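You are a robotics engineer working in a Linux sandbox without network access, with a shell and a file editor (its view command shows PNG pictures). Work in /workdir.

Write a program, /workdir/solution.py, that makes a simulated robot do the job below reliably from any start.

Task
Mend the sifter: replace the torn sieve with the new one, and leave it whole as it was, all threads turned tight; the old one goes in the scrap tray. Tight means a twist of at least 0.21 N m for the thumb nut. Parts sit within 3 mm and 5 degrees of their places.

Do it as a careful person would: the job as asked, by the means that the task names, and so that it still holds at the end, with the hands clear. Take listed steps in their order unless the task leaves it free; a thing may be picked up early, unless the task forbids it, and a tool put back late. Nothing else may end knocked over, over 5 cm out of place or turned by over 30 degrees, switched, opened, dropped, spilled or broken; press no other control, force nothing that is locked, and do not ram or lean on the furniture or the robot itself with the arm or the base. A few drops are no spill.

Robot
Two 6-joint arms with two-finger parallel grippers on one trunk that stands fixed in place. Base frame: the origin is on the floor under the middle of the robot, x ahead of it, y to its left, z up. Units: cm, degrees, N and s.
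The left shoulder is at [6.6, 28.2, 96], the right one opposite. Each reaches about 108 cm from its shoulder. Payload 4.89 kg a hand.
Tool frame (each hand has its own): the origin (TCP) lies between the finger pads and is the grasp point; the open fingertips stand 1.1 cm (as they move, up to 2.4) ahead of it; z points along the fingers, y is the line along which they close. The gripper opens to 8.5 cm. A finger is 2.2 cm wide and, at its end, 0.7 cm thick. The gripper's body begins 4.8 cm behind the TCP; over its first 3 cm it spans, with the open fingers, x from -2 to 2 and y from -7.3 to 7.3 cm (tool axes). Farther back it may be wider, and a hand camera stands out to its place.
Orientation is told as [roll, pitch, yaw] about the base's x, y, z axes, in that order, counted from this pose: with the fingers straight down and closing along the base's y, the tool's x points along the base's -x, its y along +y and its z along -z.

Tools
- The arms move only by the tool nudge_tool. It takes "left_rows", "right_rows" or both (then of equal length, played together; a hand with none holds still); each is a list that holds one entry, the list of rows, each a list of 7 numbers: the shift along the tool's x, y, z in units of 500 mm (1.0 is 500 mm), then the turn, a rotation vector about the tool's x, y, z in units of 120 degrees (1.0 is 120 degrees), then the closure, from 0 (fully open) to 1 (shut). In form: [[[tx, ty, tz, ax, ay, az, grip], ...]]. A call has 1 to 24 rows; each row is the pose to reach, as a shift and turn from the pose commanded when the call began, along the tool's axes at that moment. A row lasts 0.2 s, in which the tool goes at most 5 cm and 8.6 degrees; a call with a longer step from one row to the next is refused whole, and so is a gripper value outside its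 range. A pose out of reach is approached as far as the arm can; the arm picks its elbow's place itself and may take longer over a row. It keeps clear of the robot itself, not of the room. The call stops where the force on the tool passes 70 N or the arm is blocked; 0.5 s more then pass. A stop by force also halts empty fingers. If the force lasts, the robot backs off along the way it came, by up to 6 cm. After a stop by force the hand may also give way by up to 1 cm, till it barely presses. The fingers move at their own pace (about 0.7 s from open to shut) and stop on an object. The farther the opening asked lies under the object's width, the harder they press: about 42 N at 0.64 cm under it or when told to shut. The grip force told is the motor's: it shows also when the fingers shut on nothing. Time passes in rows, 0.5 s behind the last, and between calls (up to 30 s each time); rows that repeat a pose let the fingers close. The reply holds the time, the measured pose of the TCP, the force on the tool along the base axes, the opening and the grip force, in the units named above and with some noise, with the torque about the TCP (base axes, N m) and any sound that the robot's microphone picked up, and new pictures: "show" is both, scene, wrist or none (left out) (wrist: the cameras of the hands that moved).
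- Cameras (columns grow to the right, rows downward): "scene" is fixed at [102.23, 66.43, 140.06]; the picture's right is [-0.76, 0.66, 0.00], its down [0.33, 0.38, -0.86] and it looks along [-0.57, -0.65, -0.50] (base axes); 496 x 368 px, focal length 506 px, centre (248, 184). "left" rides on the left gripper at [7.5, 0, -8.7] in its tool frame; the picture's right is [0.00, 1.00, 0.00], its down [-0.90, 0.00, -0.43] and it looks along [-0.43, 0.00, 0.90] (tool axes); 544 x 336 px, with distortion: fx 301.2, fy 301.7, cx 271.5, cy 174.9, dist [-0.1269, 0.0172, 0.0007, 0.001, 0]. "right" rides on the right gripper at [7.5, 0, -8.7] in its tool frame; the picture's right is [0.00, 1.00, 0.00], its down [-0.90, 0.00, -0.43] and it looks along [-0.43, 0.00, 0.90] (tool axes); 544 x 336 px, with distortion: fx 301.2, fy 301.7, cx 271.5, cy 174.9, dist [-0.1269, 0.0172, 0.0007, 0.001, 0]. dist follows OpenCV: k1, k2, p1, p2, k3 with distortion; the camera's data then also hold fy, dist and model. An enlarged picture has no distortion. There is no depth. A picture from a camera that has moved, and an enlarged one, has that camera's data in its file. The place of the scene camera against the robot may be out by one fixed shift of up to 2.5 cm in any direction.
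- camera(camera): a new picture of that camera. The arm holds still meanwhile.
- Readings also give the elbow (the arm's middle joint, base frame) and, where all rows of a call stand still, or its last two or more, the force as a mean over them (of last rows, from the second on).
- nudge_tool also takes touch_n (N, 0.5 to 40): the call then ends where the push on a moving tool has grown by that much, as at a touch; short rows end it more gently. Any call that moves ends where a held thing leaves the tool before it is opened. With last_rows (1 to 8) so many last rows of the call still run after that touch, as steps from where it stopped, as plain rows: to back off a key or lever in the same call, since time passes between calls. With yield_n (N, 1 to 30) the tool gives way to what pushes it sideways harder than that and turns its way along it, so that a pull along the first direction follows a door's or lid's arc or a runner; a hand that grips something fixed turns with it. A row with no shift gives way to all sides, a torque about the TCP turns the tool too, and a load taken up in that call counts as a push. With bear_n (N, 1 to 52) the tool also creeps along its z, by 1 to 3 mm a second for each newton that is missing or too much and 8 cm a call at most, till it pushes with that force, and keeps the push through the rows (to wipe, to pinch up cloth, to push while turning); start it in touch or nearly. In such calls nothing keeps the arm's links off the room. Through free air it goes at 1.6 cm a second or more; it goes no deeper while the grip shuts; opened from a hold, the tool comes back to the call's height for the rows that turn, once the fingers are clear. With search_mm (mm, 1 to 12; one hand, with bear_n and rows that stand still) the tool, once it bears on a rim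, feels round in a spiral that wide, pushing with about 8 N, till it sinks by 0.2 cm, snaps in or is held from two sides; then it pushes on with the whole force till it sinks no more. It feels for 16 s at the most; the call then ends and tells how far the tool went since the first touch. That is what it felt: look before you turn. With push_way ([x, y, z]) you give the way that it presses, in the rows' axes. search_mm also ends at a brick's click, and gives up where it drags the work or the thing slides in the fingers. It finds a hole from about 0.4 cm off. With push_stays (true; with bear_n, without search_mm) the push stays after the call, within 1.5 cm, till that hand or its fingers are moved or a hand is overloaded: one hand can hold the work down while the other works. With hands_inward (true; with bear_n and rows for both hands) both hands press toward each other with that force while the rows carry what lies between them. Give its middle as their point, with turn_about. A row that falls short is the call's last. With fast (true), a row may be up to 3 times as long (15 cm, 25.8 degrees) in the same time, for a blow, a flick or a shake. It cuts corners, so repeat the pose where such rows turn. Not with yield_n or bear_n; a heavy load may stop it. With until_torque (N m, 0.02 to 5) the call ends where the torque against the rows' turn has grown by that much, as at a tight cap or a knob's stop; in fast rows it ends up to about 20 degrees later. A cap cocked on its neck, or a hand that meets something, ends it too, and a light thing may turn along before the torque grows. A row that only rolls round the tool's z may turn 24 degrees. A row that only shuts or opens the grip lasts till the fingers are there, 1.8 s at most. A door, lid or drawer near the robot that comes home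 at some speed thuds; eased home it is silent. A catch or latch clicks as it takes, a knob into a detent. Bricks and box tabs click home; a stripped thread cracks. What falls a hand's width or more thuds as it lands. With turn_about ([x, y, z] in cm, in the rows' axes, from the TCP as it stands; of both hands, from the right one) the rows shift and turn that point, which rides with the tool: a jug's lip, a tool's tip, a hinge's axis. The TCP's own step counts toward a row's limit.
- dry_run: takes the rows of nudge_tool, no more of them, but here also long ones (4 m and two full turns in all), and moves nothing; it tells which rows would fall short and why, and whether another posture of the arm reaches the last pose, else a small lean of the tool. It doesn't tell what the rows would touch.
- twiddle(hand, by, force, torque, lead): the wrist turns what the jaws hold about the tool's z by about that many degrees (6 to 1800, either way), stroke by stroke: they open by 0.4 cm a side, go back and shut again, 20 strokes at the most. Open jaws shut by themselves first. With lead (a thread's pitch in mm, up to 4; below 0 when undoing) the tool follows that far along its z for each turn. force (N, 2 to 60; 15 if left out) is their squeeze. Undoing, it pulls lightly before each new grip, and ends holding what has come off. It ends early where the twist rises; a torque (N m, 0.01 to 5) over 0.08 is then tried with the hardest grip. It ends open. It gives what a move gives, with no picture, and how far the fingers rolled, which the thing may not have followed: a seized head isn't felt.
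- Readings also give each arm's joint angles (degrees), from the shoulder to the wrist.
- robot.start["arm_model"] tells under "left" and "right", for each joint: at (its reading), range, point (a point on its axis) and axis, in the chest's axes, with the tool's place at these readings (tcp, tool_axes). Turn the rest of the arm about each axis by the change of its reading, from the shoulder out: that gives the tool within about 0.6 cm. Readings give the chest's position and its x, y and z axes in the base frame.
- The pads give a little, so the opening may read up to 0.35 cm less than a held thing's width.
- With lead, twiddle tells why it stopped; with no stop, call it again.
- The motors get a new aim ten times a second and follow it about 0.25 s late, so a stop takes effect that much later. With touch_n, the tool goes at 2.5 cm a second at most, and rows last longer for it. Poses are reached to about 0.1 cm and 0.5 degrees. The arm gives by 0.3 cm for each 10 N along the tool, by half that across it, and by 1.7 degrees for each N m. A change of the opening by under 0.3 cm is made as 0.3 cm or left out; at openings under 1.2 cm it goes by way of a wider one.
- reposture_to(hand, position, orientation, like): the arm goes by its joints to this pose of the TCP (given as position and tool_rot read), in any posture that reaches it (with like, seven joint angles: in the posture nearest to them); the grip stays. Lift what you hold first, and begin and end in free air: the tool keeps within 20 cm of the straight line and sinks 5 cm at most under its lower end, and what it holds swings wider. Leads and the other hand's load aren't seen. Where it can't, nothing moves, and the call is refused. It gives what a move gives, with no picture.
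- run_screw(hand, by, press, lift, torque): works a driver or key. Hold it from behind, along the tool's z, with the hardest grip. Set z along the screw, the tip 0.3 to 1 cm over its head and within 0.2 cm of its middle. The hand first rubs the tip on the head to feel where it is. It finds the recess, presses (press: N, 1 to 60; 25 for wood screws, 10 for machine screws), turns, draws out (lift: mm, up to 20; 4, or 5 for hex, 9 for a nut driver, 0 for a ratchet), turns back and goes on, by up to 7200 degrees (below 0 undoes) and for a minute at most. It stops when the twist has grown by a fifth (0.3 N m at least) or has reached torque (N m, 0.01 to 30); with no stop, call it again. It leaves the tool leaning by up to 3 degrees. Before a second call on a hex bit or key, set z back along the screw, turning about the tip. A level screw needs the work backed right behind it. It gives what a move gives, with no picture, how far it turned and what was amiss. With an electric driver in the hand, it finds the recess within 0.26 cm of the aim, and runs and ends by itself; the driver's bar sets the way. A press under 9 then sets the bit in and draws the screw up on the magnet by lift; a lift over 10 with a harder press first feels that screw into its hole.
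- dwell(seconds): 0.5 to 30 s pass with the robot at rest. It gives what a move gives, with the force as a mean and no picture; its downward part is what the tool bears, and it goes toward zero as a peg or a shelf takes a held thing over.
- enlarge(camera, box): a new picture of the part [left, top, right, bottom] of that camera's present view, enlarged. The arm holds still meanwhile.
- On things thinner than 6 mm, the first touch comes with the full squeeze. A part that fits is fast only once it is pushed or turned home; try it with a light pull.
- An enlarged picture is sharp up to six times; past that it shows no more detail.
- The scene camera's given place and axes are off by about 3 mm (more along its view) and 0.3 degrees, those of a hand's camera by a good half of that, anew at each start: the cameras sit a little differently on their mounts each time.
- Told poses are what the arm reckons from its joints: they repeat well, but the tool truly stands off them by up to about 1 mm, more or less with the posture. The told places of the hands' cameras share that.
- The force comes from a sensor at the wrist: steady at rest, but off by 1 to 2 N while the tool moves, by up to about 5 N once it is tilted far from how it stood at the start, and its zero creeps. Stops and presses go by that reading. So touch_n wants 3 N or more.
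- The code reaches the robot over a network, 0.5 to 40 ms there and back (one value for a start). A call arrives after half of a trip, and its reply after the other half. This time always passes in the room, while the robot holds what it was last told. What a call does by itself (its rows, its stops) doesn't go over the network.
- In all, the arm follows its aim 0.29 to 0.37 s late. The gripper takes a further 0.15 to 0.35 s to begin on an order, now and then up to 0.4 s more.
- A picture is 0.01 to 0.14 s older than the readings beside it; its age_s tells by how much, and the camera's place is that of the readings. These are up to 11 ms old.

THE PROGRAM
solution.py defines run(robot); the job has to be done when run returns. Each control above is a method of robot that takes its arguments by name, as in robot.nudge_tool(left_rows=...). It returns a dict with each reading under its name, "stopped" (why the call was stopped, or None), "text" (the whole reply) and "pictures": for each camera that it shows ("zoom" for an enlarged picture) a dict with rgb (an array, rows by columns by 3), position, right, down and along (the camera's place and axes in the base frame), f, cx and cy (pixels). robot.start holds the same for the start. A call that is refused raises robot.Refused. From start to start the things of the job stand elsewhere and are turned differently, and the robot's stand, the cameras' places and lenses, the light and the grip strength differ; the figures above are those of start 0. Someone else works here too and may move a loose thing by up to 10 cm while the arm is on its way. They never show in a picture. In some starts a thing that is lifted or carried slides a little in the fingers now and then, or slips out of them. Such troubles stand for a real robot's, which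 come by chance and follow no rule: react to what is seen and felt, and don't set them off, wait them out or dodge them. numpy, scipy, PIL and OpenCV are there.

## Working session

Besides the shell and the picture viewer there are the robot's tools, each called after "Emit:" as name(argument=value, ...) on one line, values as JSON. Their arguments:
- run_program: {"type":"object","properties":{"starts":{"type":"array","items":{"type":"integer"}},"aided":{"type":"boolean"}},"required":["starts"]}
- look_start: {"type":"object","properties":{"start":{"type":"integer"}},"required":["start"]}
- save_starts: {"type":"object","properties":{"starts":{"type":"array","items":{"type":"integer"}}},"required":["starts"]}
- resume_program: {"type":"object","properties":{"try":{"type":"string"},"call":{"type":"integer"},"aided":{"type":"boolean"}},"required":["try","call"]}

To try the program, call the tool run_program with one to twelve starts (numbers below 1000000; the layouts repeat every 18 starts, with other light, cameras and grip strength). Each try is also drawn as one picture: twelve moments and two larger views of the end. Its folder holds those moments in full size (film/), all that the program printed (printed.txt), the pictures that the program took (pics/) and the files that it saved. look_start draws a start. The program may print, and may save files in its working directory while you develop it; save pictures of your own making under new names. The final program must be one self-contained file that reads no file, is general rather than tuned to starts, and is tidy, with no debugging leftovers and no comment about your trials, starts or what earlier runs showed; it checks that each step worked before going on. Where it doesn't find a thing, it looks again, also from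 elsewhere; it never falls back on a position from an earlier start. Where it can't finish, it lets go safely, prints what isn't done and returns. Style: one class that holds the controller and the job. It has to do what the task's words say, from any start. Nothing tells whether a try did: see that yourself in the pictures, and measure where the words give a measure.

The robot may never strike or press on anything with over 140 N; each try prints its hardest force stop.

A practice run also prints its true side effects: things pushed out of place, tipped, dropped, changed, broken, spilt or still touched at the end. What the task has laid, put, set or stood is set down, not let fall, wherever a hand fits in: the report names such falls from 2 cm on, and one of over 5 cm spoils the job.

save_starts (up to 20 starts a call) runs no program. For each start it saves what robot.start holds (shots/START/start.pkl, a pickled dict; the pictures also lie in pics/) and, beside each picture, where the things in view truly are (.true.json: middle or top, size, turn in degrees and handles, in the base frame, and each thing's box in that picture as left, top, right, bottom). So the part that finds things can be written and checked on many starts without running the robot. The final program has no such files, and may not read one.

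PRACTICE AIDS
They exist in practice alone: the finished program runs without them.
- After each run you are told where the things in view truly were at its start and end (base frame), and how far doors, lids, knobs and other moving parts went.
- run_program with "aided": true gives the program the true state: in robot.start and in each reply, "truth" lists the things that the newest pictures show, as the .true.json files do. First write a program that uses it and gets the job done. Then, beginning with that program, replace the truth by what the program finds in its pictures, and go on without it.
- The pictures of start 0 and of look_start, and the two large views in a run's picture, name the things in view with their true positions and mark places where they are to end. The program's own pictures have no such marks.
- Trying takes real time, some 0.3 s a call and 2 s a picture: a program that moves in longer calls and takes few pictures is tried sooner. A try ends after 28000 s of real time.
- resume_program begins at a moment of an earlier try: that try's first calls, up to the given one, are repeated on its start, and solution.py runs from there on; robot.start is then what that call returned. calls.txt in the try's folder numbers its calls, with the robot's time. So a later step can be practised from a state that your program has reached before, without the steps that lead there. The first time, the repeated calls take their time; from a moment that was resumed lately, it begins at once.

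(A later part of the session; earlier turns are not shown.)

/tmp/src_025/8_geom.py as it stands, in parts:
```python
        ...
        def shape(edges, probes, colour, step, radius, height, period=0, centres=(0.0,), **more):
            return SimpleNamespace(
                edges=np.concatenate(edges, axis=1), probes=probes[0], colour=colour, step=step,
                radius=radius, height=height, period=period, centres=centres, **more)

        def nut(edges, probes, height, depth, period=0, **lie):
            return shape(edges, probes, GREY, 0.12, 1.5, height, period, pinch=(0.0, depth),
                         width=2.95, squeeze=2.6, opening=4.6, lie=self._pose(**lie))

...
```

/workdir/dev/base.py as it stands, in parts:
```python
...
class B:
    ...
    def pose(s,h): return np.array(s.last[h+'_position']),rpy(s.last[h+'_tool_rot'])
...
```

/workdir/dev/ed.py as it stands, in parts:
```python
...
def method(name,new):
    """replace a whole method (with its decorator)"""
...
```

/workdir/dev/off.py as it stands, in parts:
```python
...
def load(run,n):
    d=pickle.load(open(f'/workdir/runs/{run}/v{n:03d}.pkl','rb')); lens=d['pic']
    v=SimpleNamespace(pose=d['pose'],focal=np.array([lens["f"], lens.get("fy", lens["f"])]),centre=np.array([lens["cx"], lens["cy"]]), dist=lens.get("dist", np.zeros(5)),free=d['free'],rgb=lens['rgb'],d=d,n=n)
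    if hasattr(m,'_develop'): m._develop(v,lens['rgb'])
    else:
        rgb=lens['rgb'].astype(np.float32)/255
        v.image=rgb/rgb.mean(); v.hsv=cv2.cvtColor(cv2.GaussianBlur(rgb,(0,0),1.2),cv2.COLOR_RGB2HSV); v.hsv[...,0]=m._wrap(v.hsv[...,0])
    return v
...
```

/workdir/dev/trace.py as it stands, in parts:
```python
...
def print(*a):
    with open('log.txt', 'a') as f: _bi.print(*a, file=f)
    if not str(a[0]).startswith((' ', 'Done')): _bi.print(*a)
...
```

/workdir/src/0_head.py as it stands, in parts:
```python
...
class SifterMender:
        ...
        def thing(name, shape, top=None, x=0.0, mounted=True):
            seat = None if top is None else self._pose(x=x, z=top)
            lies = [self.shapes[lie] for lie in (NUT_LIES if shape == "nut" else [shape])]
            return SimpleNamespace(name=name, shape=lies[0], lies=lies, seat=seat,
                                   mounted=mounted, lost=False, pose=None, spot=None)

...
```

View /workdir/pics/a1.png

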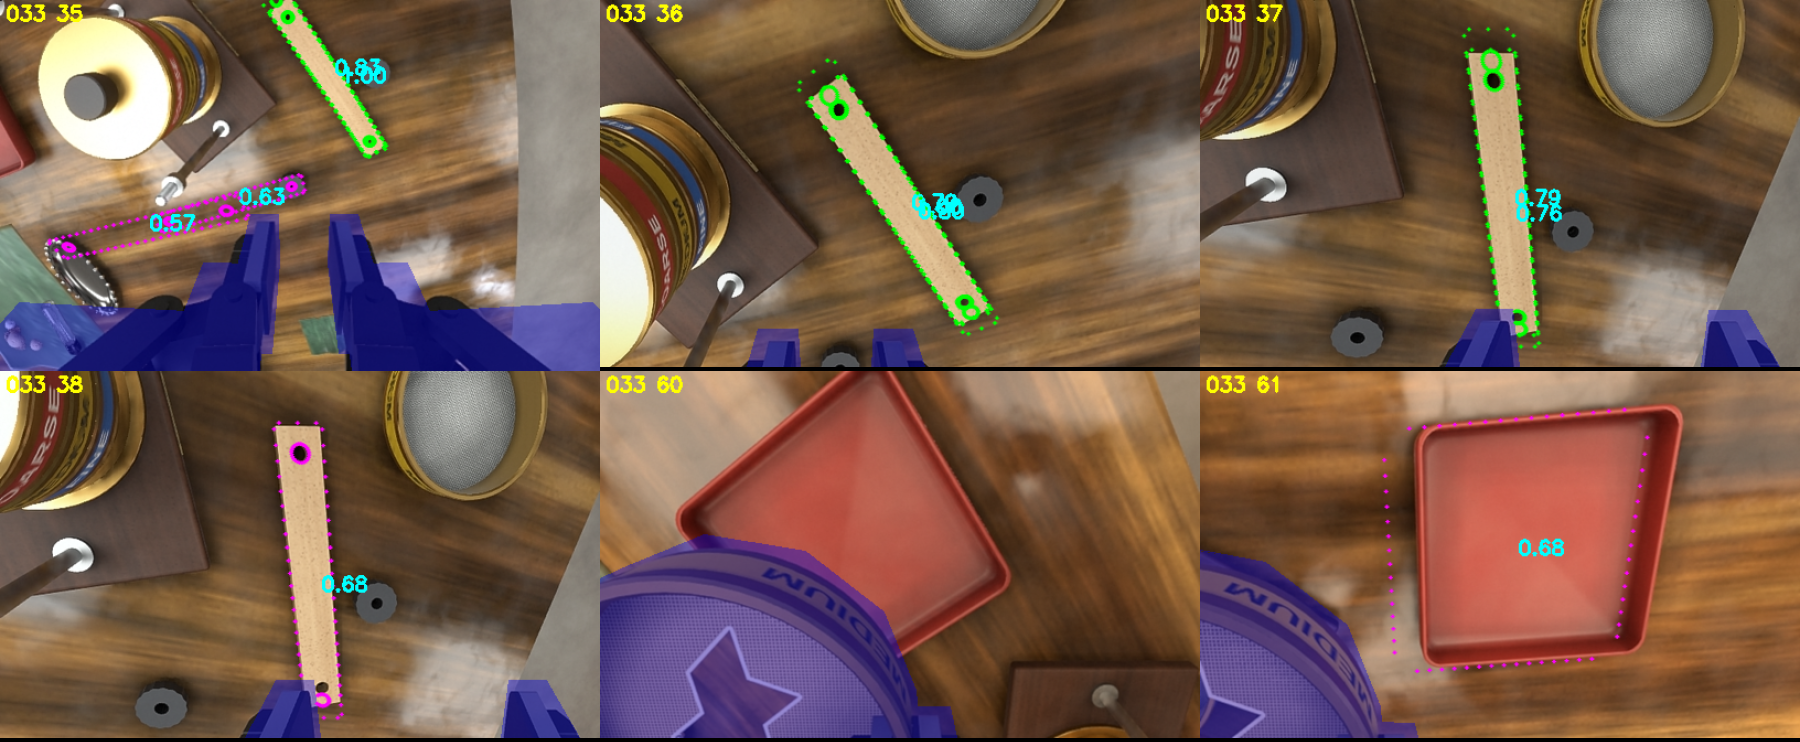

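```bash
cd /workdir && grep "confirm(first\|confirm(second" runs/033_start3010/log.txt | cut -c1-160; grep -h "detect(view[0-9]* tray" runs/033_start3001/log.txt runs/033_start3003/log.txt | cut -c1-230; for r in runs/033* runs/025*; do echo $r $(grep "tray.* 1.50 False" $r/log.txt | sed 's/.*False) -> //' | cut -c1-50); done; cat dev/off.py
```

```text
   179.5 c95 confirm(first nut <54.00 28.00 77.60|0.0 0.0 100.0> 1.50) -> None 
   308.9 c163 confirm(second nut <67.00 29.00 77.60|0.0 0.0 120.0> 1.50) -> None 
     5.3 c3 detect(view0 tray <56.26 39.99 79.00|0.0 0.0 0.0> 35 False) -> () 
    10.3 c5 detect(view1 tray <77.28 50.04 79.00|0.0 0.0 0.0> 35 False) -> () 
    14.9 c7 detect(view2 tray <89.31 30.14 79.00|0.0 0.0 0.0> 35 False) -> () 
    18.4 c9 detect(view3 tray <74.21 22.09 79.00|0.0 0.0 0.0> 35 False) -> ((<84.83 -13.32 79.00|0.0 0.0 9.8>,0.57)) 
    22.7 c11 detect(view4 tray <60.18 7.85 79.00|0.0 0.0 0.0> 35 False) -> () 
    27.6 c13 detect(view5 tray <79.34 0.10 79.00|0.0 0.0 0.0> 35 False) -> ((<87.23 -14.71 79.00|0.0 0.0 -45.5>,0.74),(<91.25 -16.73 79.00|0.0 0.0 44.2>,0.61),(<94.52 -11.25 79.00|0.0 0.0 43.8>,0.56)) 
   481.2 c262 detect(view60 tray <87.23 -14.71 79.00|0.0 0.0 -45.5> 1.50 False) -> () 
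   489.8 c265 detect(view61 tray <87.23 -14.71 79.00|0.0 0.0 -45.5> 1.50 False) -> ((<89.16 -14.43 79.00|0.0 0.0 -44.9>,0.68)) 
     5.0 c3 detect(view0 tray <56.15 39.88 79.00|0.0 0.0 0.0> 35 False) -> () 
    10.3 c5 detect(view1 tray <77.11 50.05 79.00|0.0 0.0 0.0> 35 False) -> () 
    15.1 c7 detect(view2 tray <89.46 29.93 79.00|0.0 0.0 0.0> 35 False) -> () 
    18.9 c9 detect(view3 tray <74.22 21.98 79.00|0.0 0.0 0.0> 35 False) -> () 
    23.2 c11 detect(view4 tray <60.16 7.90 79.00|0.0 0.0 0.0> 35 False) -> ((<89.83 -11.59 79.00|0.0 0.0 43.8>,0.73),(<94.69 -11.27 79.00|0.0 0.0 45.3>,0.64)) 
    28.6 c13 detect(view5 tray <79.29 -0.09 79.00|0.0 0.0 0.0> 35 False) -> ((<93.47 -12.71 79.00|0.0 0.0 -45.2>,0.96),(<97.70 -8.57 79.00|0.0 0.0 43.6>,0.55)) 
   466.9 c255 detect(view57 tray <93.47 -12.71 79.00|0.0 0.0 -45.2> 1.50 False) -> () 
   474.7 c258 detect(view58 tray <93.47 -12.71 79.00|0.0 0.0 -45.2> 1.50 False) -> ((<93.79 -11.98 79.00|0.0 0.0 -45.2>,1.00)) 
runs/033_start3000 ((<93.93 -12.08 79.00|0.0 0.0 -45.4>,1.00))
runs/033_start3001 () ((<89.16 -14.43 79.00|0.0 0.0 -44.9>,0.68))
runs/033_start3002 ((<87.21 -11.95 79.00|0.0 0.0 -45.1>,1.00))
runs/033_start3003 () ((<93.79 -11.98 79.00|0.0 0.0 -45.2>,1.00))
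runs/033_start3004 ((<83.44 -8.55 79.00|0.0 0.0 -44.9>,1.00))
runs/033_start3005 ((<101.11 -11.80 79.00|0.0 0.0 -45.2>,1.00))
runs/033_start3006 ((<79.85 -4.69 79.00|0.0 0.0 45.0>,1.00))
runs/033_start3007 ((<93.97 -12.03 79.00|0.0 0.0 45.0>,0.93))
runs/033_start3008 ((<86.94 -4.93 79.00|0.0 0.0 43.8>,0.75))
runs/033_start3009 ((<79.73 -4.76 79.00|0.0 0.0 45.0>,1.00))
runs/033_start3010
runs/033_start3011 ((<87.15 -4.81 79.00|0.0 0.0 44.7>,1.00))
runs/025_start1085 ((<86.96 -4.86 79.00|0.0 0.0 44.9>,0.80))
runs/025_start2016 ((<80.01 -4.74 79.00|0.0 0.0 45.0>,1.00))
runs/025_start2024 ((<79.67 -4.91 79.00|0.0 0.0 45.0>,1.00))
runs/025_start2028 ((<94.07 -11.99 79.00|0.0 0.0 45.0>,1.00))
runs/025_start2030 ((<87.05 -11.75 79.00|0.0 0.0 45.1>,1.00))
runs/025_start2031 ((<94.18 -11.97 79.00|0.0 0.0 44.6>,0.77))
runs/025_start2032 ((<83.25 -8.47 79.00|0.0 0.0 45.0>,1.00))
import sys,pickle,json,time,numpy as np,cv2,glob,os
sys.path.insert(0,'dev')
from types import SimpleNamespace
ns={}; exec(compile(''.join(open(p).read() for p in sorted(glob.glob('/workdir/src/*.py'))),'sol','exec'),ns)
M=ns['SifterMender']
def mk():
    m=M.__new__(M); m.shapes=m._make_shapes(); return m
m=mk()
def load(run,n):
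    d=pickle.load(open(f'/workdir/runs/{run}/v{n:03d}.pkl','rb')); lens=d['pic']
    v=SimpleNamespace(pose=d['pose'],focal=np.array([lens["f"], lens.get("fy", lens["f"])]),centre=np.array([lens["cx"], lens["cy"]]), dist=lens.get("dist", np.zeros(5)),free=d['free'],rgb=lens['rgb'],d=d,n=n)
    if hasattr(m,'_develop'): m._develop(v,lens['rgb'])
    else:
        rgb=lens['rgb'].astype(np.float32)/255
        v.image=rgb/rgb.mean(); v.hsv=cv2.cvtColor(cv2.GaussianBlur(rgb,(0,0),1.2),cv2.COLOR_RGB2HSV); v.hsv[...,0]=m._wrap(v.hsv[...,0])
    return v
def dets(run): return pickle.load(open(f'/workdir/runs/{run}/trace.pkl','rb'))['det']
def draw(view,items,k=1,text=''):
    im=view.rgb.copy(); im[view.free==0]=im[view.free==0]*.6+np.array([0,0,90])
    im=cv2.resize(im,None,fx=k,fy=k,interpolation=cv2.INTER_CUBIC)
    for shape,pose,q in items:
        px,n,sh=m._outline(view,shape,pose)
        for p in px[sh]: cv2.circle(im,tuple(np.int32((p+.5)*k*16-8)),20,(0,255,0) if q>.7 else (255,0,255),-1,cv2.LINE_AA,4)
        c=m._project(view,pose[:3,3]); cv2.putText(im,'%.2f'%q,tuple(np.int32(c*k)+[8,0]),0,.6,(0,255,255),2)
    cv2.putText(im,text,(5,18),0,.6,(255,255,0),2)
    return im
def grid(ims,cols,name,size=None):
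    if size: ims=[cv2.resize(i,None,fx=(s:=min(size[0]/i.shape[1],size[1]/i.shape[0])),fy=s,interpolation=cv2.INTER_AREA) for i in ims]
    h=max(i.shape[0] for i in ims); w=max(i.shape[1] for i in ims)
    W=np.zeros((h*-(-len(ims)//cols),w*cols,3),np.uint8)
    for k,i in enumerate(ims): W[k//cols*h:k//cols*h+i.shape[0],k%cols*w:k%cols*w+i.shape[1]]=i
    cv2.imwrite(name,W[:,:,::-1])
def gauges(run):
    used={d[0] for d in dets(run)}
    for f in sorted(glob.glob(f'/workdir/runs/{run}/v*.pkl')):
        n=int(f[-7:-4])
        if n not in used:
            v=load(run,n); d=v.d
            if d['held']: yield v,{'cla':'bar','lid':'lid','tor':'torn sieve','upp':'sieve','new':'sieve'}.get(d['held'][:3],'nut'),d['hand']@np.linalg.inv(d['grip'])
```

```bash
cd /workdir && sed -n '/CK .* put on the clamp bar/,/Done: put on the clamp/p' runs/033_start3004/log.txt | cut -c1-200; sed -n '/CK .* put on the new/,/Done: put on the upper/p' runs/033_start3008/log.txt | cut -c1-200
```

```text
  CK 329 put on the clamp bar
   586.2 c331 detect(view79 bar <76.03 23.98 77.40|0.0 0.0 -0.2> 1.50 False) -> ((<76.01 23.99 77.40|0.0 0.0 -0.2>,1.00),(<75.06 23.99 77.40|0.0 0.0 -0.2>,0.65),(<76.98 23.98 77.40|0.0 0.0 -0.2>,0.57)
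   590.6 c333 lower(<76.01 23.99 78.70|0.0 0.0 -0.2>) -> -0.01 <76.06 24.05 78.69|-0.2 0.0 -0.4> F[0.0, 0.5, 0.4] T-0.01 w4.59/0
   592.8 c334 close_on(clamp bar 2.15) -> None <76.06 24.04 78.69|-0.2 0.0 -0.4> F[-0.2, 0.6, 0.3] T0.01 w2.61/19
   592.8 GAUGE clamp bar <-0.10 0.05 0.01|0.2 0.0 -0.1> q1.00/1.00 w2.61 v80 bias<-0.13 -0.00 0.18|0.0 0.3 0.0>
   598.1 c338 lift() -> None <75.97 24.03 92.76|-0.2 0.0 -0.4> F[-0.1, 0.6, -1.0] T-0.03 w2.61/19
   603.8 c341 detect(view81 bare rod <57.03 5.25 96.00|0.0 0.0 -17.5> 1.50 False) -> ((<57.11 5.62 96.00|0.0 0.0 -17.5>,0.93)) 
   606.2 c343 detect(view82 bare rod <72.30 0.45 96.00|0.0 0.0 -17.5> 1.50 False) -> ((<72.29 0.61 96.00|0.0 0.0 -17.5>,0.93),(<72.01 1.99 96.00|0.0 0.0 -17.5>,0.55)) 
   606.2 c343 set_stand(<64.70 3.11 0.00|0.0 0.0 -18.2>) -> None 
   608.4 GAUGE clamp bar <0.01 -0.05 -0.04|0.2 0.7 -0.0> q0.98/0.98 w2.61 v83 
   613.8 c348 lower(<64.77 3.09 96.43|-0.4 -0.7 -18.1> 3.10 1.20) -> 2.24 <64.81 3.12 98.67|-0.4 -0.4 -18.2> F[0.5, 1.0, 0.9] T-0.01 w2.61/18
   615.5 GAUGE clamp bar <0.03 0.03 0.00|0.3 0.3 0.0> q0.98/0.98 w2.61 v84 
   615.5 c350 set_down(<64.70 3.11 95.10|0.0 0.0 -18.2> 2.30) -> 2.35 <64.80 3.13 98.67|-0.4 -0.5 -18.2> F[0.2, 0.9, 0.7] T-0.02 w2.61/18
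Trying again to put on the clamp bar: the clamp bar does not go home
   620.0 c354 detect(view85 bare rod <57.10 5.62 96.00|0.0 0.0 -18.2> 1.50 False) -> ((<57.10 5.61 96.00|0.0 0.0 -18.2>,0.93)) 
   622.2 c356 detect(view86 bare rod <72.30 0.61 96.00|0.0 0.0 -18.2> 1.50 False) -> ((<72.28 0.62 96.00|0.0 0.0 -18.2>,0.92)) 
   622.2 c356 set_stand(<64.69 3.11 0.00|0.0 0.0 -18.2>) -> None 
   624.4 GAUGE clamp bar <0.06 0.03 -0.02|0.0 -0.4 -0.1> q0.91/0.91 w2.61 v87 
   634.3 c362 lower(<64.67 3.07 96.45|-0.8 -0.7 -18.0> 3.10 1.20) -> 0.05 <64.66 3.09 96.50|-0.6 -0.9 -18.2> F[0.5, 0.3, 0.1] T0.02 w2.61/18
   634.3 GAUGE clamp bar <-0.07 -0.00 -0.01|-0.4 -0.1 -0.1> q0.89/0.89 w2.61 v88 
   634.3 c363 set_down(<64.69 3.11 95.10|0.0 0.0 -18.2> 2.30) -> 0.11 <64.66 3.09 96.50|-0.6 -0.9 -18.2> F[0.5, 0.3, 0.1] T0.02 w2.61/18
   638.2 c366 release() -> None <64.66 3.10 100.22|-0.6 -0.9 -18.2> F[-0.1, 0.7, -0.9] T-0.04 w3.96/0
   638.2 c367 detect(view89 bar <64.69 3.11 95.10|0.0 0.0 -18.2> 1.50 False) -> ((<64.69 3.08 95.10|0.0 0.0 -18.3>,0.87),(<65.69 2.75 95.10|0.0 0.0 -18.3>,0.63),(<63.79 3.38 95.10|0.0 0.0 -18.3>,0.61)
   638.2 c367 confirm(clamp bar <64.69 3.11 95.10|0.0 0.0 -18.2> 0.30) -> None 
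Done: put on the clamp bar
  CK 253 put on the new sieve
   479.0 c255 detect(view57 sieve <50.16 36.95 79.90|0.0 0.0 0.0> 1.50 False) -> ((<50.15 37.31 79.90|0.0 0.0 0.0>,0.85)) 
   482.8 c257 lower(<50.15 42.16 80.45|0.0 0.0 180.0>) -> -0.01 <50.11 42.16 80.44|0.0 0.0 -179.8> F[-0.3, 0.2, 0.0] T0.0 w2.47/0
   484.3 c258 close_on(new sieve 0.00) -> None <50.10 42.16 80.43|-0.1 -0.1 -179.8> F[-0.3, 0.6, -0.1] T0.0 w0.42/33
   484.3 GAUGE new sieve <0.07 0.11 0.03|-0.1 -0.1 0.0> q0.89/0.89 w0.42 v58 bias<0.08 0.05 0.10|0.3 -0.3 -0.0>
   488.6 c262 lift() -> None <50.08 42.18 85.43|-0.1 0.0 -179.8> F[-0.2, -0.2, -1.7] T-0.01 w0.42/33
   495.0 c265 detect(view59 sieve <66.25 19.67 84.90|0.0 0.0 -54.0> 1.50 False) -> ((<66.16 19.54 84.90|0.0 0.0 -54.0>,0.96)) 
   497.2 GAUGE new sieve <0.01 0.03 0.13|0.7 -0.3 0.0> q0.79/0.88 w0.42 v60 
   508.3 c270 lower(<69.92 22.38 88.44|0.6 -0.4 126.0> 1.50 1.20) -> 0.18 <69.95 22.44 88.62|0.9 -0.4 126.3> F[0.1, 0.4, 0.8] T0.04 w0.42/33
   508.3 GAUGE new sieve <0.03 0.01 0.00|-0.2 0.0 0.0> q0.75/0.82 w0.42 v61 
   508.3 c271 set_down(<66.16 19.54 88.10|0.0 0.0 -54.0> 0.70) -> 0.25 <69.95 22.44 88.62|0.9 -0.4 126.3> F[0.1, 0.4, 0.8] T0.04 w0.42/33
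   513.3 c274 release() -> None <69.98 22.46 100.24|0.9 -0.5 126.3> F[-0.1, 0.4, -0.7] T0.0 w1.67/0
   513.3 c275 detect(view62 sieve <66.16 19.54 88.10|0.0 0.0 -54.0> 1.50 False) -> ((<66.05 19.61 88.10|0.0 0.0 -54.0>,0.89)) 
   513.3 c275 confirm(new sieve <66.16 19.54 88.10|0.0 0.0 -54.0> 0.30) -> None 
Done: put on the new sieve
  CK 275 put on the upper sieve
   516.5 c277 detect(view63 sieve <79.93 39.96 79.90|0.0 0.0 -40.0> 1.50 False) -> ((<79.90 39.93 79.90|0.0 0.0 -40.0>,0.84)) 
   520.0 c279 lower(<83.01 43.65 80.45|0.0 0.0 140.0>) -> 0.01 <83.00 43.58 80.46|0.1 -0.2 140.0> F[-0.3, 0.1, 0.1] T0.0 w2.47/0
   521.7 c280 close_on(upper sieve 0.00) -> None <83.00 43.58 80.46|0.1 -0.2 140.0> F[-1.0, 0.0, 0.1] T-0.02 w0.42/33
   521.7 GAUGE upper sieve <0.05 0.13 -0.02|0.1 -0.2 -0.0> q0.86/0.86 w0.42 v64 bias<0.03 0.02 0.04|0.7 -0.3 -0.0>
   526.0 c284 lift() -> None <83.01 43.61 85.51|0.0 -0.2 140.0> F[-0.1, 0.2, -2.1] T-0.02 w0.42/33
   532.2 c287 detect(view65 sieve <66.05 19.61 88.10|0.0 0.0 -54.0> 1.50 False) -> ((<66.07 19.59 88.10|0.0 0.0 -54.0>,0.96)) 
   534.4 GAUGE upper sieve <0.03 0.05 0.17|1.2 -0.8 0.0> q0.80/0.84 w0.42 v66 
   543.5 c292 lower(<69.80 22.40 91.59|1.3 -1.0 126.0> 1.50 1.20) -> 0.66 <69.80 22.38 92.25|1.9 -1.3 126.1> F[0.7, 0.2, 0.4] T0.02 w0.42/33
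   545.7 GAUGE upper sieve <0.02 -0.02 -0.08|-1.9 1.9 0.0> q0.87/0.87 w0.46 v67 
   545.7 c294 set_down(<66.07 19.59 91.30|0.0 0.0 -54.0> 0.70) -> 0.80 <69.84 22.39 92.13|2.0 -1.0 126.1> F[-0.3, -0.2, 1.6] T0.02 w0.46/33
Trying again to put on the upper sieve: the upper sieve does not go home
   551.5 c298 detect(view68 sieve <66.07 19.59 88.10|0.0 0.0 -54.0> 1.50 False) -> ((<66.08 19.57 88.10|0.0 0.0 -54.0>,0.94)) 
   553.6 GAUGE upper sieve <0.03 -0.01 -0.14|0.6 -0.1 -0.0> q0.78/0.81 w0.42 v69 
   563.9 c303 lower(<69.80 22.44 91.91|0.0 0.9 126.0> 1.50 1.20) -> -0.03 <69.93 22.44 91.88|0.3 1.1 126.2> F[0.2, 0.0, -0.1] T0.05 w0.42/32
   563.9 GAUGE upper sieve <0.02 0.09 0.24|0.8 -0.8 0.0> q0.76/0.80 w0.42 v70 
   563.9 c304 set_down(<66.08 19.57 91.30|0.0 0.0 -54.0> 0.70) -> 0.33 <69.93 22.44 91.88|0.3 1.1 126.2> F[0.2, 0.0, -0.1] T0.05 w0.42/32
   568.4 c307 release() -> None <69.88 22.43 100.19|0.3 1.1 126.2> F[0.1, 0.1, -0.7] T-0.02 w1.67/0
   568.4 c308 detect(view71 sieve <66.08 19.57 91.30|0.0 0.0 -54.0> 1.50 False) -> ((<66.11 19.57 91.30|0.0 0.0 -54.0>,0.88)) 
   568.4 c308 confirm(upper sieve <66.08 19.57 91.30|0.0 0.0 -54.0> 0.30) -> None 
Done: put on the upper sieve
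```

```bash
cd /workdir && cat dev/show.py; python - <<'EOF'
import pickle
for run,lo,hi,names in (('033_start3004',336,360,('clamp','stand')),('033_start3008',268,308,('red','new','blue'))):
    T=pickle.load(open(f'/workdir/runs/{run}/trace.pkl','rb'))['truth']
    for c,t,tr in T:
        if lo<=c<=hi: print(c,[(x['name'][:5],x['centre'],x['yaw'],x['tilt']) for x in tr if 'centre' in x and any(n in x['name'] for n in names)])
EOF
```

```text
"""show.py run:n,n ... : logged views with a fresh fit"""
from off import *
ims=[]
for a in sys.argv[1:]:
    run,sel=a.split(':'); D={}
    for d in dets(run): D.setdefault(d[0],d)
    G={v.n:(v,sh,p) for v,sh,p in gauges(run)}
    for n in map(int,sel.split(',')):
        v=load(run,n); m.arm=SimpleNamespace(correction=np.eye(4) if v.d['cal'] else None)
        if n in D:
            _,sh,near,reach,r=D[n]; s=m.shapes[sh]; ns['GLIMPSED']=.3; r=m._detect(v,s,near,reach)[:1 if reach<3 else 3]; it=[(s,p,q) for p,q in r] or [(s,near,0)]
        else:
            _,sh,p=G[n]; s=m.shapes[sh]; it=[(s,*m._fit(v,s,p,(0.3, 0.1, 0.3, 1.5, 4.0, 1.0)))]
        ims.append(draw(v,it,1,f'{run[-3:]} {n} {sh}'))
grid(ims,3,'pics/a1.png',(600,450))
336 [('sifte', [64.7, 3.0, 86.0], -18.0, 0), ('clamp', [76.1, 24.0, 79.7], 0.0, 0)]
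337 [('sifte', [64.7, 3.0, 86.0], -18.0, 0), ('clamp', [76.0, 24.0, 90.8], 0.0, 0)]
338 [('sifte', [64.7, 3.0, 86.0], -18.0, 0), ('clamp', [76.0, 24.0, 90.8], 0.0, 0)]
339 [('sifte', [64.7, 3.0, 86.0], -18.0, 0), ('clamp', [64.9, 2.7, 98.3], -17.0, 0)]
340 [('sifte', [64.7, 3.0, 86.0], -18.0, 0), ('clamp', [63.2, 11.7, 99.0], -17.0, 0)]
341 [('sifte', [64.7, 3.0, 86.0], -18.0, 0), ('clamp', [63.2, 11.7, 99.0], -17.0, 0)]
342 [('sifte', [64.7, 3.0, 86.0], -18.0, 0), ('clamp', [74.7, 8.1, 99.0], -17.0, 0)]
343 [('sifte', [64.7, 3.0, 86.0], -18.0, 0), ('clamp', [74.7, 8.1, 99.0], -17.0, 0)]
344 [('sifte', [64.7, 3.0, 86.0], -18.0, 0), ('clamp', [64.8, 3.0, 98.3], -18.0, 0)]
345 [('sifte', [64.7, 3.0, 86.0], -18.0, 0), ('clamp', [64.8, 3.0, 98.3], -18.0, 0)]
346 [('sifte', [64.7, 3.0, 86.0], -18.0, 0), ('clamp', [64.7, 3.1, 98.4], -18.0, 0)]
347 [('sifte', [64.7, 3.0, 86.0], -18.0, 0), ('clamp', [64.8, 3.0, 97.5], -18.0, 1)]
348 [('sifte', [64.7, 3.0, 86.0], -18.0, 0), ('clamp', [64.9, 3.1, 96.7], -18.0, 0)]
349 [('sifte', [64.7, 3.0, 86.0], -18.0, 0), ('clamp', [64.8, 3.1, 96.7], -18.0, 0)]
350 [('sifte', [64.7, 3.0, 86.0], -18.0, 0), ('clamp', [64.8, 3.1, 96.7], -18.0, 0)]
351 [('sifte', [64.7, 3.0, 86.0], -18.0, 0), ('clamp', [64.8, 3.1, 98.5], -18.0, 0)]
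352 [('sifte', [64.7, 3.0, 86.0], -18.0, 0), ('clamp', [64.8, 3.0, 98.5], -18.0, 1)]
353 [('sifte', [64.7, 3.0, 86.0], -18.0, 0), ('clamp', [63.5, 12.0, 99.0], -18.0, 1)]
354 [('sifte', [64.7, 3.0, 86.0], -18.0, 0), ('clamp', [63.5, 12.0, 99.0], -18.0, 1)]
355 [('sifte', [64.7, 3.0, 86.0], -18.0, 0), ('clamp', [74.8, 8.2, 99.0], -18.0, 1)]
356 [('sifte', [64.7, 3.0, 86.0], -18.0, 0), ('clamp', [74.8, 8.2, 99.0], -18.0, 1)]
357 [('sifte', [64.7, 3.0, 86.0], -18.0, 0), ('clamp', [64.8, 3.0, 98.5], -18.0, 1)]
358 [('sifte', [64.7, 3.0, 86.0], -18.0, 0), ('clamp', [64.8, 3.0, 98.5], -18.0, 1)]
359 [('sifte', [64.7, 3.0, 86.0], -18.0, 0), ('clamp', [64.8, 3.0, 98.4], -18.0, 1)]
360 [('sifte', [64.7, 3.0, 86.0], -18.0, 0), ('clamp', [64.7, 3.0, 97.6], -18.0, 1)]
268 [('blue ', [66.3, 19.6, 82.9], -54.0, 0), ('new s', [66.1, 19.6, 99.6], 6.0, 1), ('red s', [80.0, 40.0, 77.9], -40.0, 0)]
269 [('blue ', [66.3, 19.6, 82.9], -54.0, 0), ('new s', [66.0, 19.6, 87.4], 5.0, 0), ('red s', [80.0, 40.0, 77.9], -40.0, 0)]
270 [('blue ', [66.2, 19.6, 82.9], -54.0, 0), ('new s', [66.1, 19.6, 86.2], 6.0, 1), ('red s', [80.0, 40.0, 77.9], -40.0, 0)]
271 [('blue ', [66.2, 19.6, 82.9], -54.0, 0), ('new s', [66.1, 19.6, 86.2], 6.0, 1), ('red s', [80.0, 40.0, 77.9], -40.0, 0)]
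272 [('blue ', [66.2, 19.6, 82.9], -54.0, 0), ('new s', [66.2, 19.6, 86.2], 6.0, 1), ('red s', [80.0, 40.0, 77.9], -40.0, 0)]
273 [('blue ', [66.2, 19.6, 82.9], -54.0, 0), ('new s', [66.2, 19.6, 86.2], 6.0, 1), ('red s', [80.0, 40.0, 77.9], -40.0, 0)]
274 [('blue ', [66.2, 19.6, 82.9], -54.0, 0), ('new s', [66.2, 19.6, 86.2], 6.0, 1), ('red s', [80.0, 40.0, 77.9], -40.0, 0)]
275 [('blue ', [66.2, 19.6, 82.9], -54.0, 0), ('new s', [66.2, 19.6, 86.2], 6.0, 1), ('red s', [80.0, 40.0, 77.9], -40.0, 0)]
276 [('blue ', [66.2, 19.6, 82.9], -54.0, 0), ('new s', [66.2, 19.6, 86.2], 6.0, 1), ('red s', [80.0, 40.0, 77.9], -40.0, 0)]
277 [('blue ', [66.2, 19.6, 82.9], -54.0, 0), ('new s', [66.2, 19.6, 86.2], 6.0, 1), ('red s', [80.0, 40.0, 77.9], -40.0, 0)]
278 [('blue ', [66.2, 19.6, 82.9], -54.0, 0), ('new s', [66.2, 19.6, 86.2], 6.0, 1), ('red s', [80.0, 40.0, 77.9], -40.0, 0)]
279 [('blue ', [66.2, 19.6, 82.9], -54.0, 0), ('new s', [66.2, 19.6, 86.2], 6.0, 1), ('red s', [80.0, 40.0, 77.9], -40.0, 0)]
280 [('blue ', [66.2, 19.6, 82.9], -54.0, 0), ('new s', [66.2, 19.6, 86.2], 6.0, 1), ('red s', [80.0, 40.0, 78.0], -40.0, 0)]
281 [('blue ', [66.2, 19.6, 82.9], -54.0, 0), ('new s', [66.2, 19.6, 86.2], 6.0, 1), ('red s', [80.0, 40.0, 78.0], -40.0, 0)]
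282 [('blue ', [66.2, 19.6, 82.9], -54.0, 0), ('new s', [66.2, 19.6, 86.2], 6.0, 1), ('red s', [80.0, 40.0, 81.0], -40.0, 0)]
283 [('blue ', [66.2, 19.6, 82.9], -54.0, 0), ('new s', [66.2, 19.6, 86.2], 6.0, 1), ('red s', [80.0, 40.0, 83.0], -40.0, 0)]
284 [('blue ', [66.2, 19.6, 82.9], -54.0, 0), ('new s', [66.2, 19.6, 86.2], 6.0, 1), ('red s', [80.0, 40.0, 83.0], -40.0, 0)]
285 [('blue ', [66.2, 19.6, 82.9], -54.0, 0), ('new s', [66.2, 19.6, 86.2], 6.0, 1), ('red s', [66.1, 19.7, 99.5], -54.0, 0)]
286 [('blue ', [66.2, 19.6, 82.9], -54.0, 0), ('new s', [66.2, 19.6, 86.2], 6.0, 1), ('red s', [56.6, 17.7, 99.6], -54.0, 0)]
287 [('blue ', [66.2, 19.6, 82.9], -54.0, 0), ('new s', [66.2, 19.6, 86.2], 6.0, 1), ('red s', [56.6, 17.7, 99.6], -54.0, 0)]
288 [('blue ', [66.2, 19.6, 82.9], -54.0, 0), ('new s', [66.2, 19.6, 86.2], 6.0, 1), ('red s', [66.0, 19.6, 99.7], -54.0, 0)]
289 [('blue ', [66.2, 19.6, 82.9], -54.0, 0), ('new s', [66.2, 19.6, 86.2], 6.0, 1), ('red s', [66.0, 19.6, 99.7], -54.0, 0)]
290 [('blue ', [66.2, 19.6, 82.9], -54.0, 0), ('new s', [66.2, 19.6, 86.2], 6.0, 1), ('red s', [65.9, 19.6, 99.4], -54.0, 1)]
291 [('blue ', [66.2, 19.6, 82.9], -54.0, 0), ('new s', [66.2, 19.6, 86.2], 6.0, 1), ('red s', [65.9, 19.7, 90.7], -54.0, 1)]
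292 [('blue ', [66.2, 19.6, 82.9], -54.0, 0), ('new s', [66.2, 19.6, 86.1], 6.0, 0), ('red s', [65.9, 19.6, 89.9], -54.0, 3)]
293 [('blue ', [66.2, 19.6, 82.9], -54.0, 0), ('new s', [66.2, 19.6, 86.1], 6.0, 0), ('red s', [65.9, 19.6, 89.9], -54.0, 4)]
294 [('blue ', [66.2, 19.6, 82.9], -54.0, 0), ('new s', [66.2, 19.6, 86.1], 6.0, 0), ('red s', [65.9, 19.6, 89.9], -54.0, 4)]
295 [('blue ', [66.2, 19.6, 82.9], -54.0, 0), ('new s', [66.2, 19.6, 86.1], 6.0, 0), ('red s', [65.8, 19.5, 99.7], -54.0, 2)]
296 [('blue ', [66.2, 19.6, 82.9], -54.0, 0), ('new s', [66.2, 19.6, 86.1], 6.0, 0), ('red s', [66.1, 19.7, 99.5], -54.0, 1)]
297 [('blue ', [66.2, 19.6, 82.9], -54.0, 0), ('new s', [66.2, 19.6, 86.1], 6.0, 0), ('red s', [56.8, 17.7, 99.6], -54.0, 1)]
298 [('blue ', [66.2, 19.6, 82.9], -54.0, 0), ('new s', [66.2, 19.6, 86.1], 6.0, 0), ('red s', [56.8, 17.7, 99.6], -54.0, 1)]
299 [('blue ', [66.2, 19.6, 82.9], -54.0, 0), ('new s', [66.2, 19.6, 86.1], 6.0, 0), ('red s', [66.0, 19.6, 99.5], -54.0, 1)]
300 [('blue ', [66.2, 19.6, 82.9], -54.0, 0), ('new s', [66.2, 19.6, 86.1], 6.0, 0), ('red s', [66.0, 19.6, 99.5], -54.0, 1)]
301 [('blue ', [66.2, 19.6, 82.9], -54.0, 0), ('new s', [66.2, 19.6, 86.1], 6.0, 0), ('red s', [66.0, 19.7, 99.7], -55.0, 0)]
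302 [('blue ', [66.2, 19.6, 82.9], -54.0, 0), ('new s', [66.2, 19.6, 86.1], 6.0, 0), ('red s', [66.0, 19.6, 90.9], -54.0, 0)]
303 [('blue ', [66.2, 19.6, 82.9], -54.0, 0), ('new s', [66.2, 19.6, 86.1], 6.0, 0), ('red s', [66.2, 19.6, 89.4], -54.0, 0)]
304 [('blue ', [66.2, 19.6, 82.9], -54.0, 0), ('new s', [66.2, 19.6, 86.1], 6.0, 0), ('red s', [66.2, 19.6, 89.4], -54.0, 0)]
305 [('blue ', [66.2, 19.6, 82.9], -54.0, 0), ('new s', [66.2, 19.6, 86.1], 6.0, 0), ('red s', [66.2, 19.6, 89.3], -54.0, 0)]
306 [('blue ', [66.2, 19.6, 82.9], -54.0, 0), ('new s', [66.2, 19.6, 86.1], 6.0, 0), ('red s', [66.2, 19.6, 89.3], -54.0, 0)]
307 [('blue ', [66.2, 19.6, 82.9], -54.0, 0), ('new s', [66.2, 19.6, 86.1], 6.0, 0), ('red s', [66.2, 19.6, 89.3], -54.0, 0)]
308 [('blue ', [66.2, 19.6, 82.9], -54.0, 0), ('new s', [66.2, 19.6, 86.1], 6.0, 0), ('red s', [66.2, 19.6, 89.3], -54.0, 0)]
```

```bash
cd /workdir && python dev/show.py 033_start3008:64,66,67,69 033_start3004:65 033_start3011:74
```

```text
(no output)
```

View /workdir/pics/a1.png

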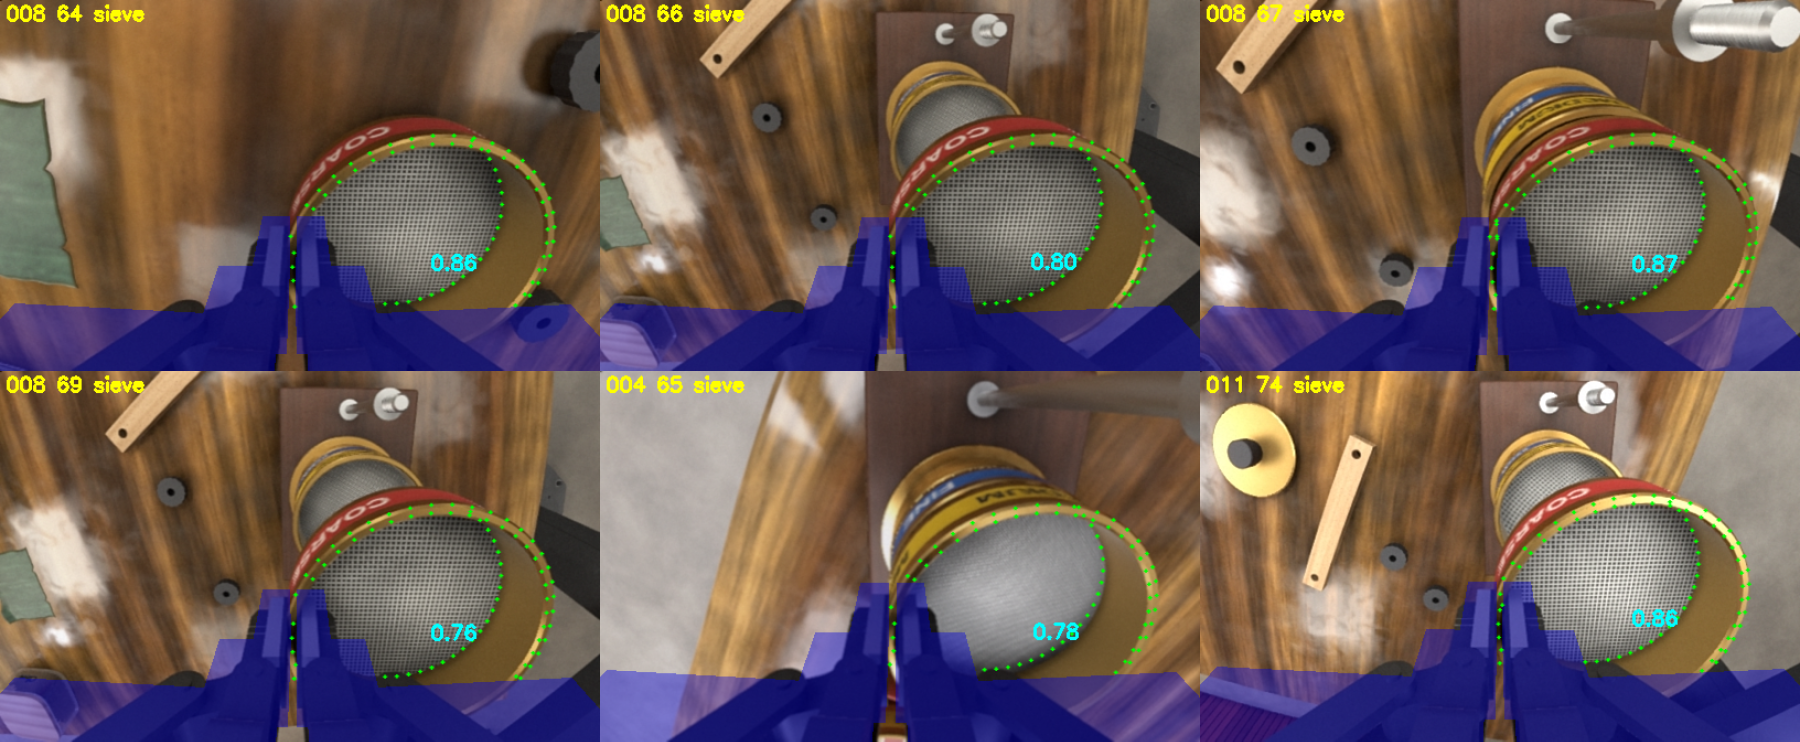

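```bash
cd /workdir && grep -B6 -A5 "joint 6" runs/033_start3001/log.txt | cut -c1-190; sed -n '/FOUND second/,/had to be turned/p' runs/033_start3009/log.txt | grep -v "NOTE.*row [1-4] " | cut -c1-190; sed -n 108,112p runs/033_start3001/calls.txt | cut -c1-300
```

```text
   193.7 c102 detect(view24 rod in bar <68.45 7.50 96.00|0.0 0.0 -80.4> 1.50 False) -> ((<68.38 7.09 96.00|0.0 0.0 -80.4>,0.92)) 
   195.9 c104 detect(view25 nut <71.12 -8.27 96.70|0.0 0.0 171.6> 1.50 False) -> ((<71.20 -8.68 96.70|0.0 0.0 171.6>,0.93)) 
   195.9 c104 set_stand(<69.79 -0.80 0.00|0.0 0.0 -79.9>) -> None 
   197.4 c106 detect(view26 nut <71.20 -8.67 96.70|0.0 0.0 -79.9> 1.50 False) -> ((<71.24 -8.66 96.70|0.0 0.0 -79.9>,0.96)) 
   204.0 c108 lower(<71.24 -8.66 97.90|0.0 0.0 -79.9>) -> -0.03 <71.25 -8.70 97.87|-0.1 -0.1 -79.7> F[0.7, 0.5, 0.3] T0.0 w4.60/0
   206.9 c110 close_on(second nut 0.00) -> None <71.22 -8.71 97.88|-0.1 -0.1 -79.7> F[-1.2, -0.4, 0.3] T0.01 w3.00/43
      c111 NOTE ['left hand out of reach, approached as far as the arm can: row 11 (row 11: joint 6 at its end (1 is at the shoulder); short by 0.2 cm and 25.0 degrees)']
   209.7 c111 turn(second nut left[-188,132] 320.00) -> False <71.30 -8.68 97.97|-0.1 0.1 147.1> F[-1.0, -4.0, 0.9] T-0.04 w3.00/43
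   212.7 c113 is_caught(0.10) -> True <71.36 -8.58 98.05|0.1 0.1 146.9> F[0.5, -0.3, -5.8] T0.03 w3.00/43
   219.1 c115 turn(second nut left[-188,132] -335.27) -> False <71.33 -8.52 98.22|0.0 -0.3 171.6> F[0.0, 0.5, 0.6] T0.0 w4.29/0
   219.1 c116 detect(view27 nut <71.24 -8.66 96.78|0.0 0.0 -79.9> 0.70 False) -> ((<71.50 -8.68 96.78|0.0 0.0 -79.9>,0.96)) 
   219.1 c116 set_stand(<70.05 -0.81 0.00|0.0 0.0 -79.9>) -> None 
  FOUND second nut upturned nut <77.55 27.77 77.60|0.0 0.0 -0.1> views 95-96 20s thumb(48.6 12.9 96.0 y96 t0) thumb(77.5 27.7 76.8 y-175 t180)
   776.7 c426 reserve(second nut (left)) -> None 
   782.3 c428 detect(view97 upturned nut <77.55 27.77 77.60|0.0 0.0 -80.1> 1.50 False) -> ((<77.57 27.75 77.60|0.0 0.0 -80.1>,0.99)) 
   786.4 c430 lower(<77.75 26.74 78.78|0.0 -35.0 99.9>) -> -0.02 <77.73 26.73 78.76|0.2 -35.2 99.8> F[-0.2, 0.1, 1.6] T0.07 w4.62/0
   787.8 c431 close_on(second nut 2.60) -> None <77.75 26.71 78.77|-0.1 -34.9 100.0> F[-0.6, 0.5, 2.2] T0.02 w3.00/20
   787.8 GAUGE second nut <-0.08 0.05 0.01|-0.1 0.1 -0.0> q0.95/0.95 w3.00 v98 bias<-0.09 0.00 -0.03|-0.2 1.0 -0.0>
   792.1 c435 lift() -> None <77.73 26.74 83.77|-0.1 -34.9 100.0> F[0.1, -0.2, 1.4] T0.07 w3.00/20
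  CK 435 turn the second nut over
      c437 NOTE ["left hand out of reach, approached as far as the arm can: row 18 (row 18: the arm would meet the robot's body; short by 1.5 cm and 2.0 degrees)"]
   797.2 GAUGE second nut <0.15 -0.02 -0.24|-0.2 -5.1 0.0> q0.72/0.82 w3.00 v99 
   805.3 c445 lower(<42.90 26.73 79.08|-0.3 50.0 139.9> 0.80 1.20) -> 6.86 <46.29 26.67 85.94|-0.3 46.5 136.1> F[-0.2, -0.1, -3.3] T-0.05 w3.00/20
   805.3 GAUGE second nut <0.03 0.01 -0.12|0.1 -3.1 -0.1> q0.75/0.85 w3.00 v100 
   805.3 c446 set_down(<45.00 25.00 78.98|0.0 0.0 -40.0>) -> 6.58 <46.29 26.67 85.94|-0.3 46.5 136.1> F[-0.2, -0.1, -3.3] T-0.05 w3.00/20
Trying again to turn the second nut over: the spot for the second nut is not free
   805.3 c446 reserve(second nut (left)) -> None 
   810.1 GAUGE second nut <0.00 0.04 -0.07|0.2 2.5 -0.6> q0.75/0.82 w2.96 v101 
   821.5 c451 lower(<70.53 22.33 79.31|0.3 49.3 121.0> 0.80 1.20) -> -0.59 <70.53 22.35 78.72|0.5 49.3 121.1> F[-0.1, -0.2, -2.0] T-0.07 w2.96/19
   821.5 GAUGE second nut <-0.12 -0.01 0.23|0.0 0.6 -0.3> q0.83/0.83 w2.96 v102 
   821.5 c452 set_down(<72.00 20.00 78.98|0.0 0.0 -60.0>) -> -0.35 <70.53 22.35 78.72|0.5 49.3 121.1> F[-0.1, -0.2, -2.0] T-0.07 w2.96/19
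   826.6 c455 release() -> None <70.45 22.36 92.36|0.4 49.5 121.1> F[0.8, 0.2, -3.1] T-0.19 w4.29/0
   826.6 c456 detect(view103 nut on edge <72.00 20.00 78.98|0.0 0.0 -60.0> 1.50 False) -> ((<72.36 20.67 78.98|0.0 0.0 -61.2>,0.89)) 
   826.6 c456 confirm(second nut <72.00 20.00 78.98|0.0 0.0 -60.0> 1.50) -> None 
   826.6 c456 tip_over(second nut) -> None 
Trying again to screw the second nut tight: the second nut had to be turned over
108 204.0 s nudge_tool
109 205.2 s nudge_tool
110 206.9 s nudge_tool
111 209.7 s nudge_tool
112 211.2 s nudge_tool
```

```bash
cd /workdir && cat > /tmp/e.py <<'EOF'
import sys; sys.path.insert(0,'/workdir/dev')
from ed import *
method('_is_another','''
    def _is_another(self, thing, pose):
        """Whether a sighting is of a known thing that looks alike, as the lid's knob does a nut."""
        return any(math.dist(other.pose[:3, 3], pose[:3, 3]) < 2.0 for other in self.things
                   if other is not thing and other is not self.held
                   and thing.shape.radius in other.shape.passes_for)
''')
EOF
grep -n "def shape" -A4 src/8_geom.py; grep -n "reach" src/4_finding.py src/2_threads.py
```

```text
59:        def shape(edges, probes, colour, step, radius, height, period=0, centres=(0.0,), **more):
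60-            return SimpleNamespace(
61-                edges=np.concatenate(edges, axis=1), probes=probes[0], colour=colour, step=step,
62-                radius=radius, height=height, period=period, centres=centres, **more)
63-
src/4_finding.py:62:                for shape in thing.lies for floor, reach in floors for pose, support in
src/4_finding.py:63:                self._detect(view, shape, self._pose(z=shape.height) @ floor, reach, True)
src/4_finding.py:136:    def _inspect(self, shape, near, reach=1.5):
src/4_finding.py:140:            if (seen := self._observe(shape, near, reach)) is not None:
src/4_finding.py:144:    def _observe(self, shape, near, reach=1.5):
src/4_finding.py:146:        view = self._picture(self._apply(near, self._hull(shape, reach)))
src/4_finding.py:147:        seen = self._detect(view, shape, near, reach)
src/4_finding.py:183:            self._travel(self._within_reach(self._pose(*position, yaw=heading + turn)))
src/2_threads.py:8:            if self._reach_for(nut, work.grip):
```

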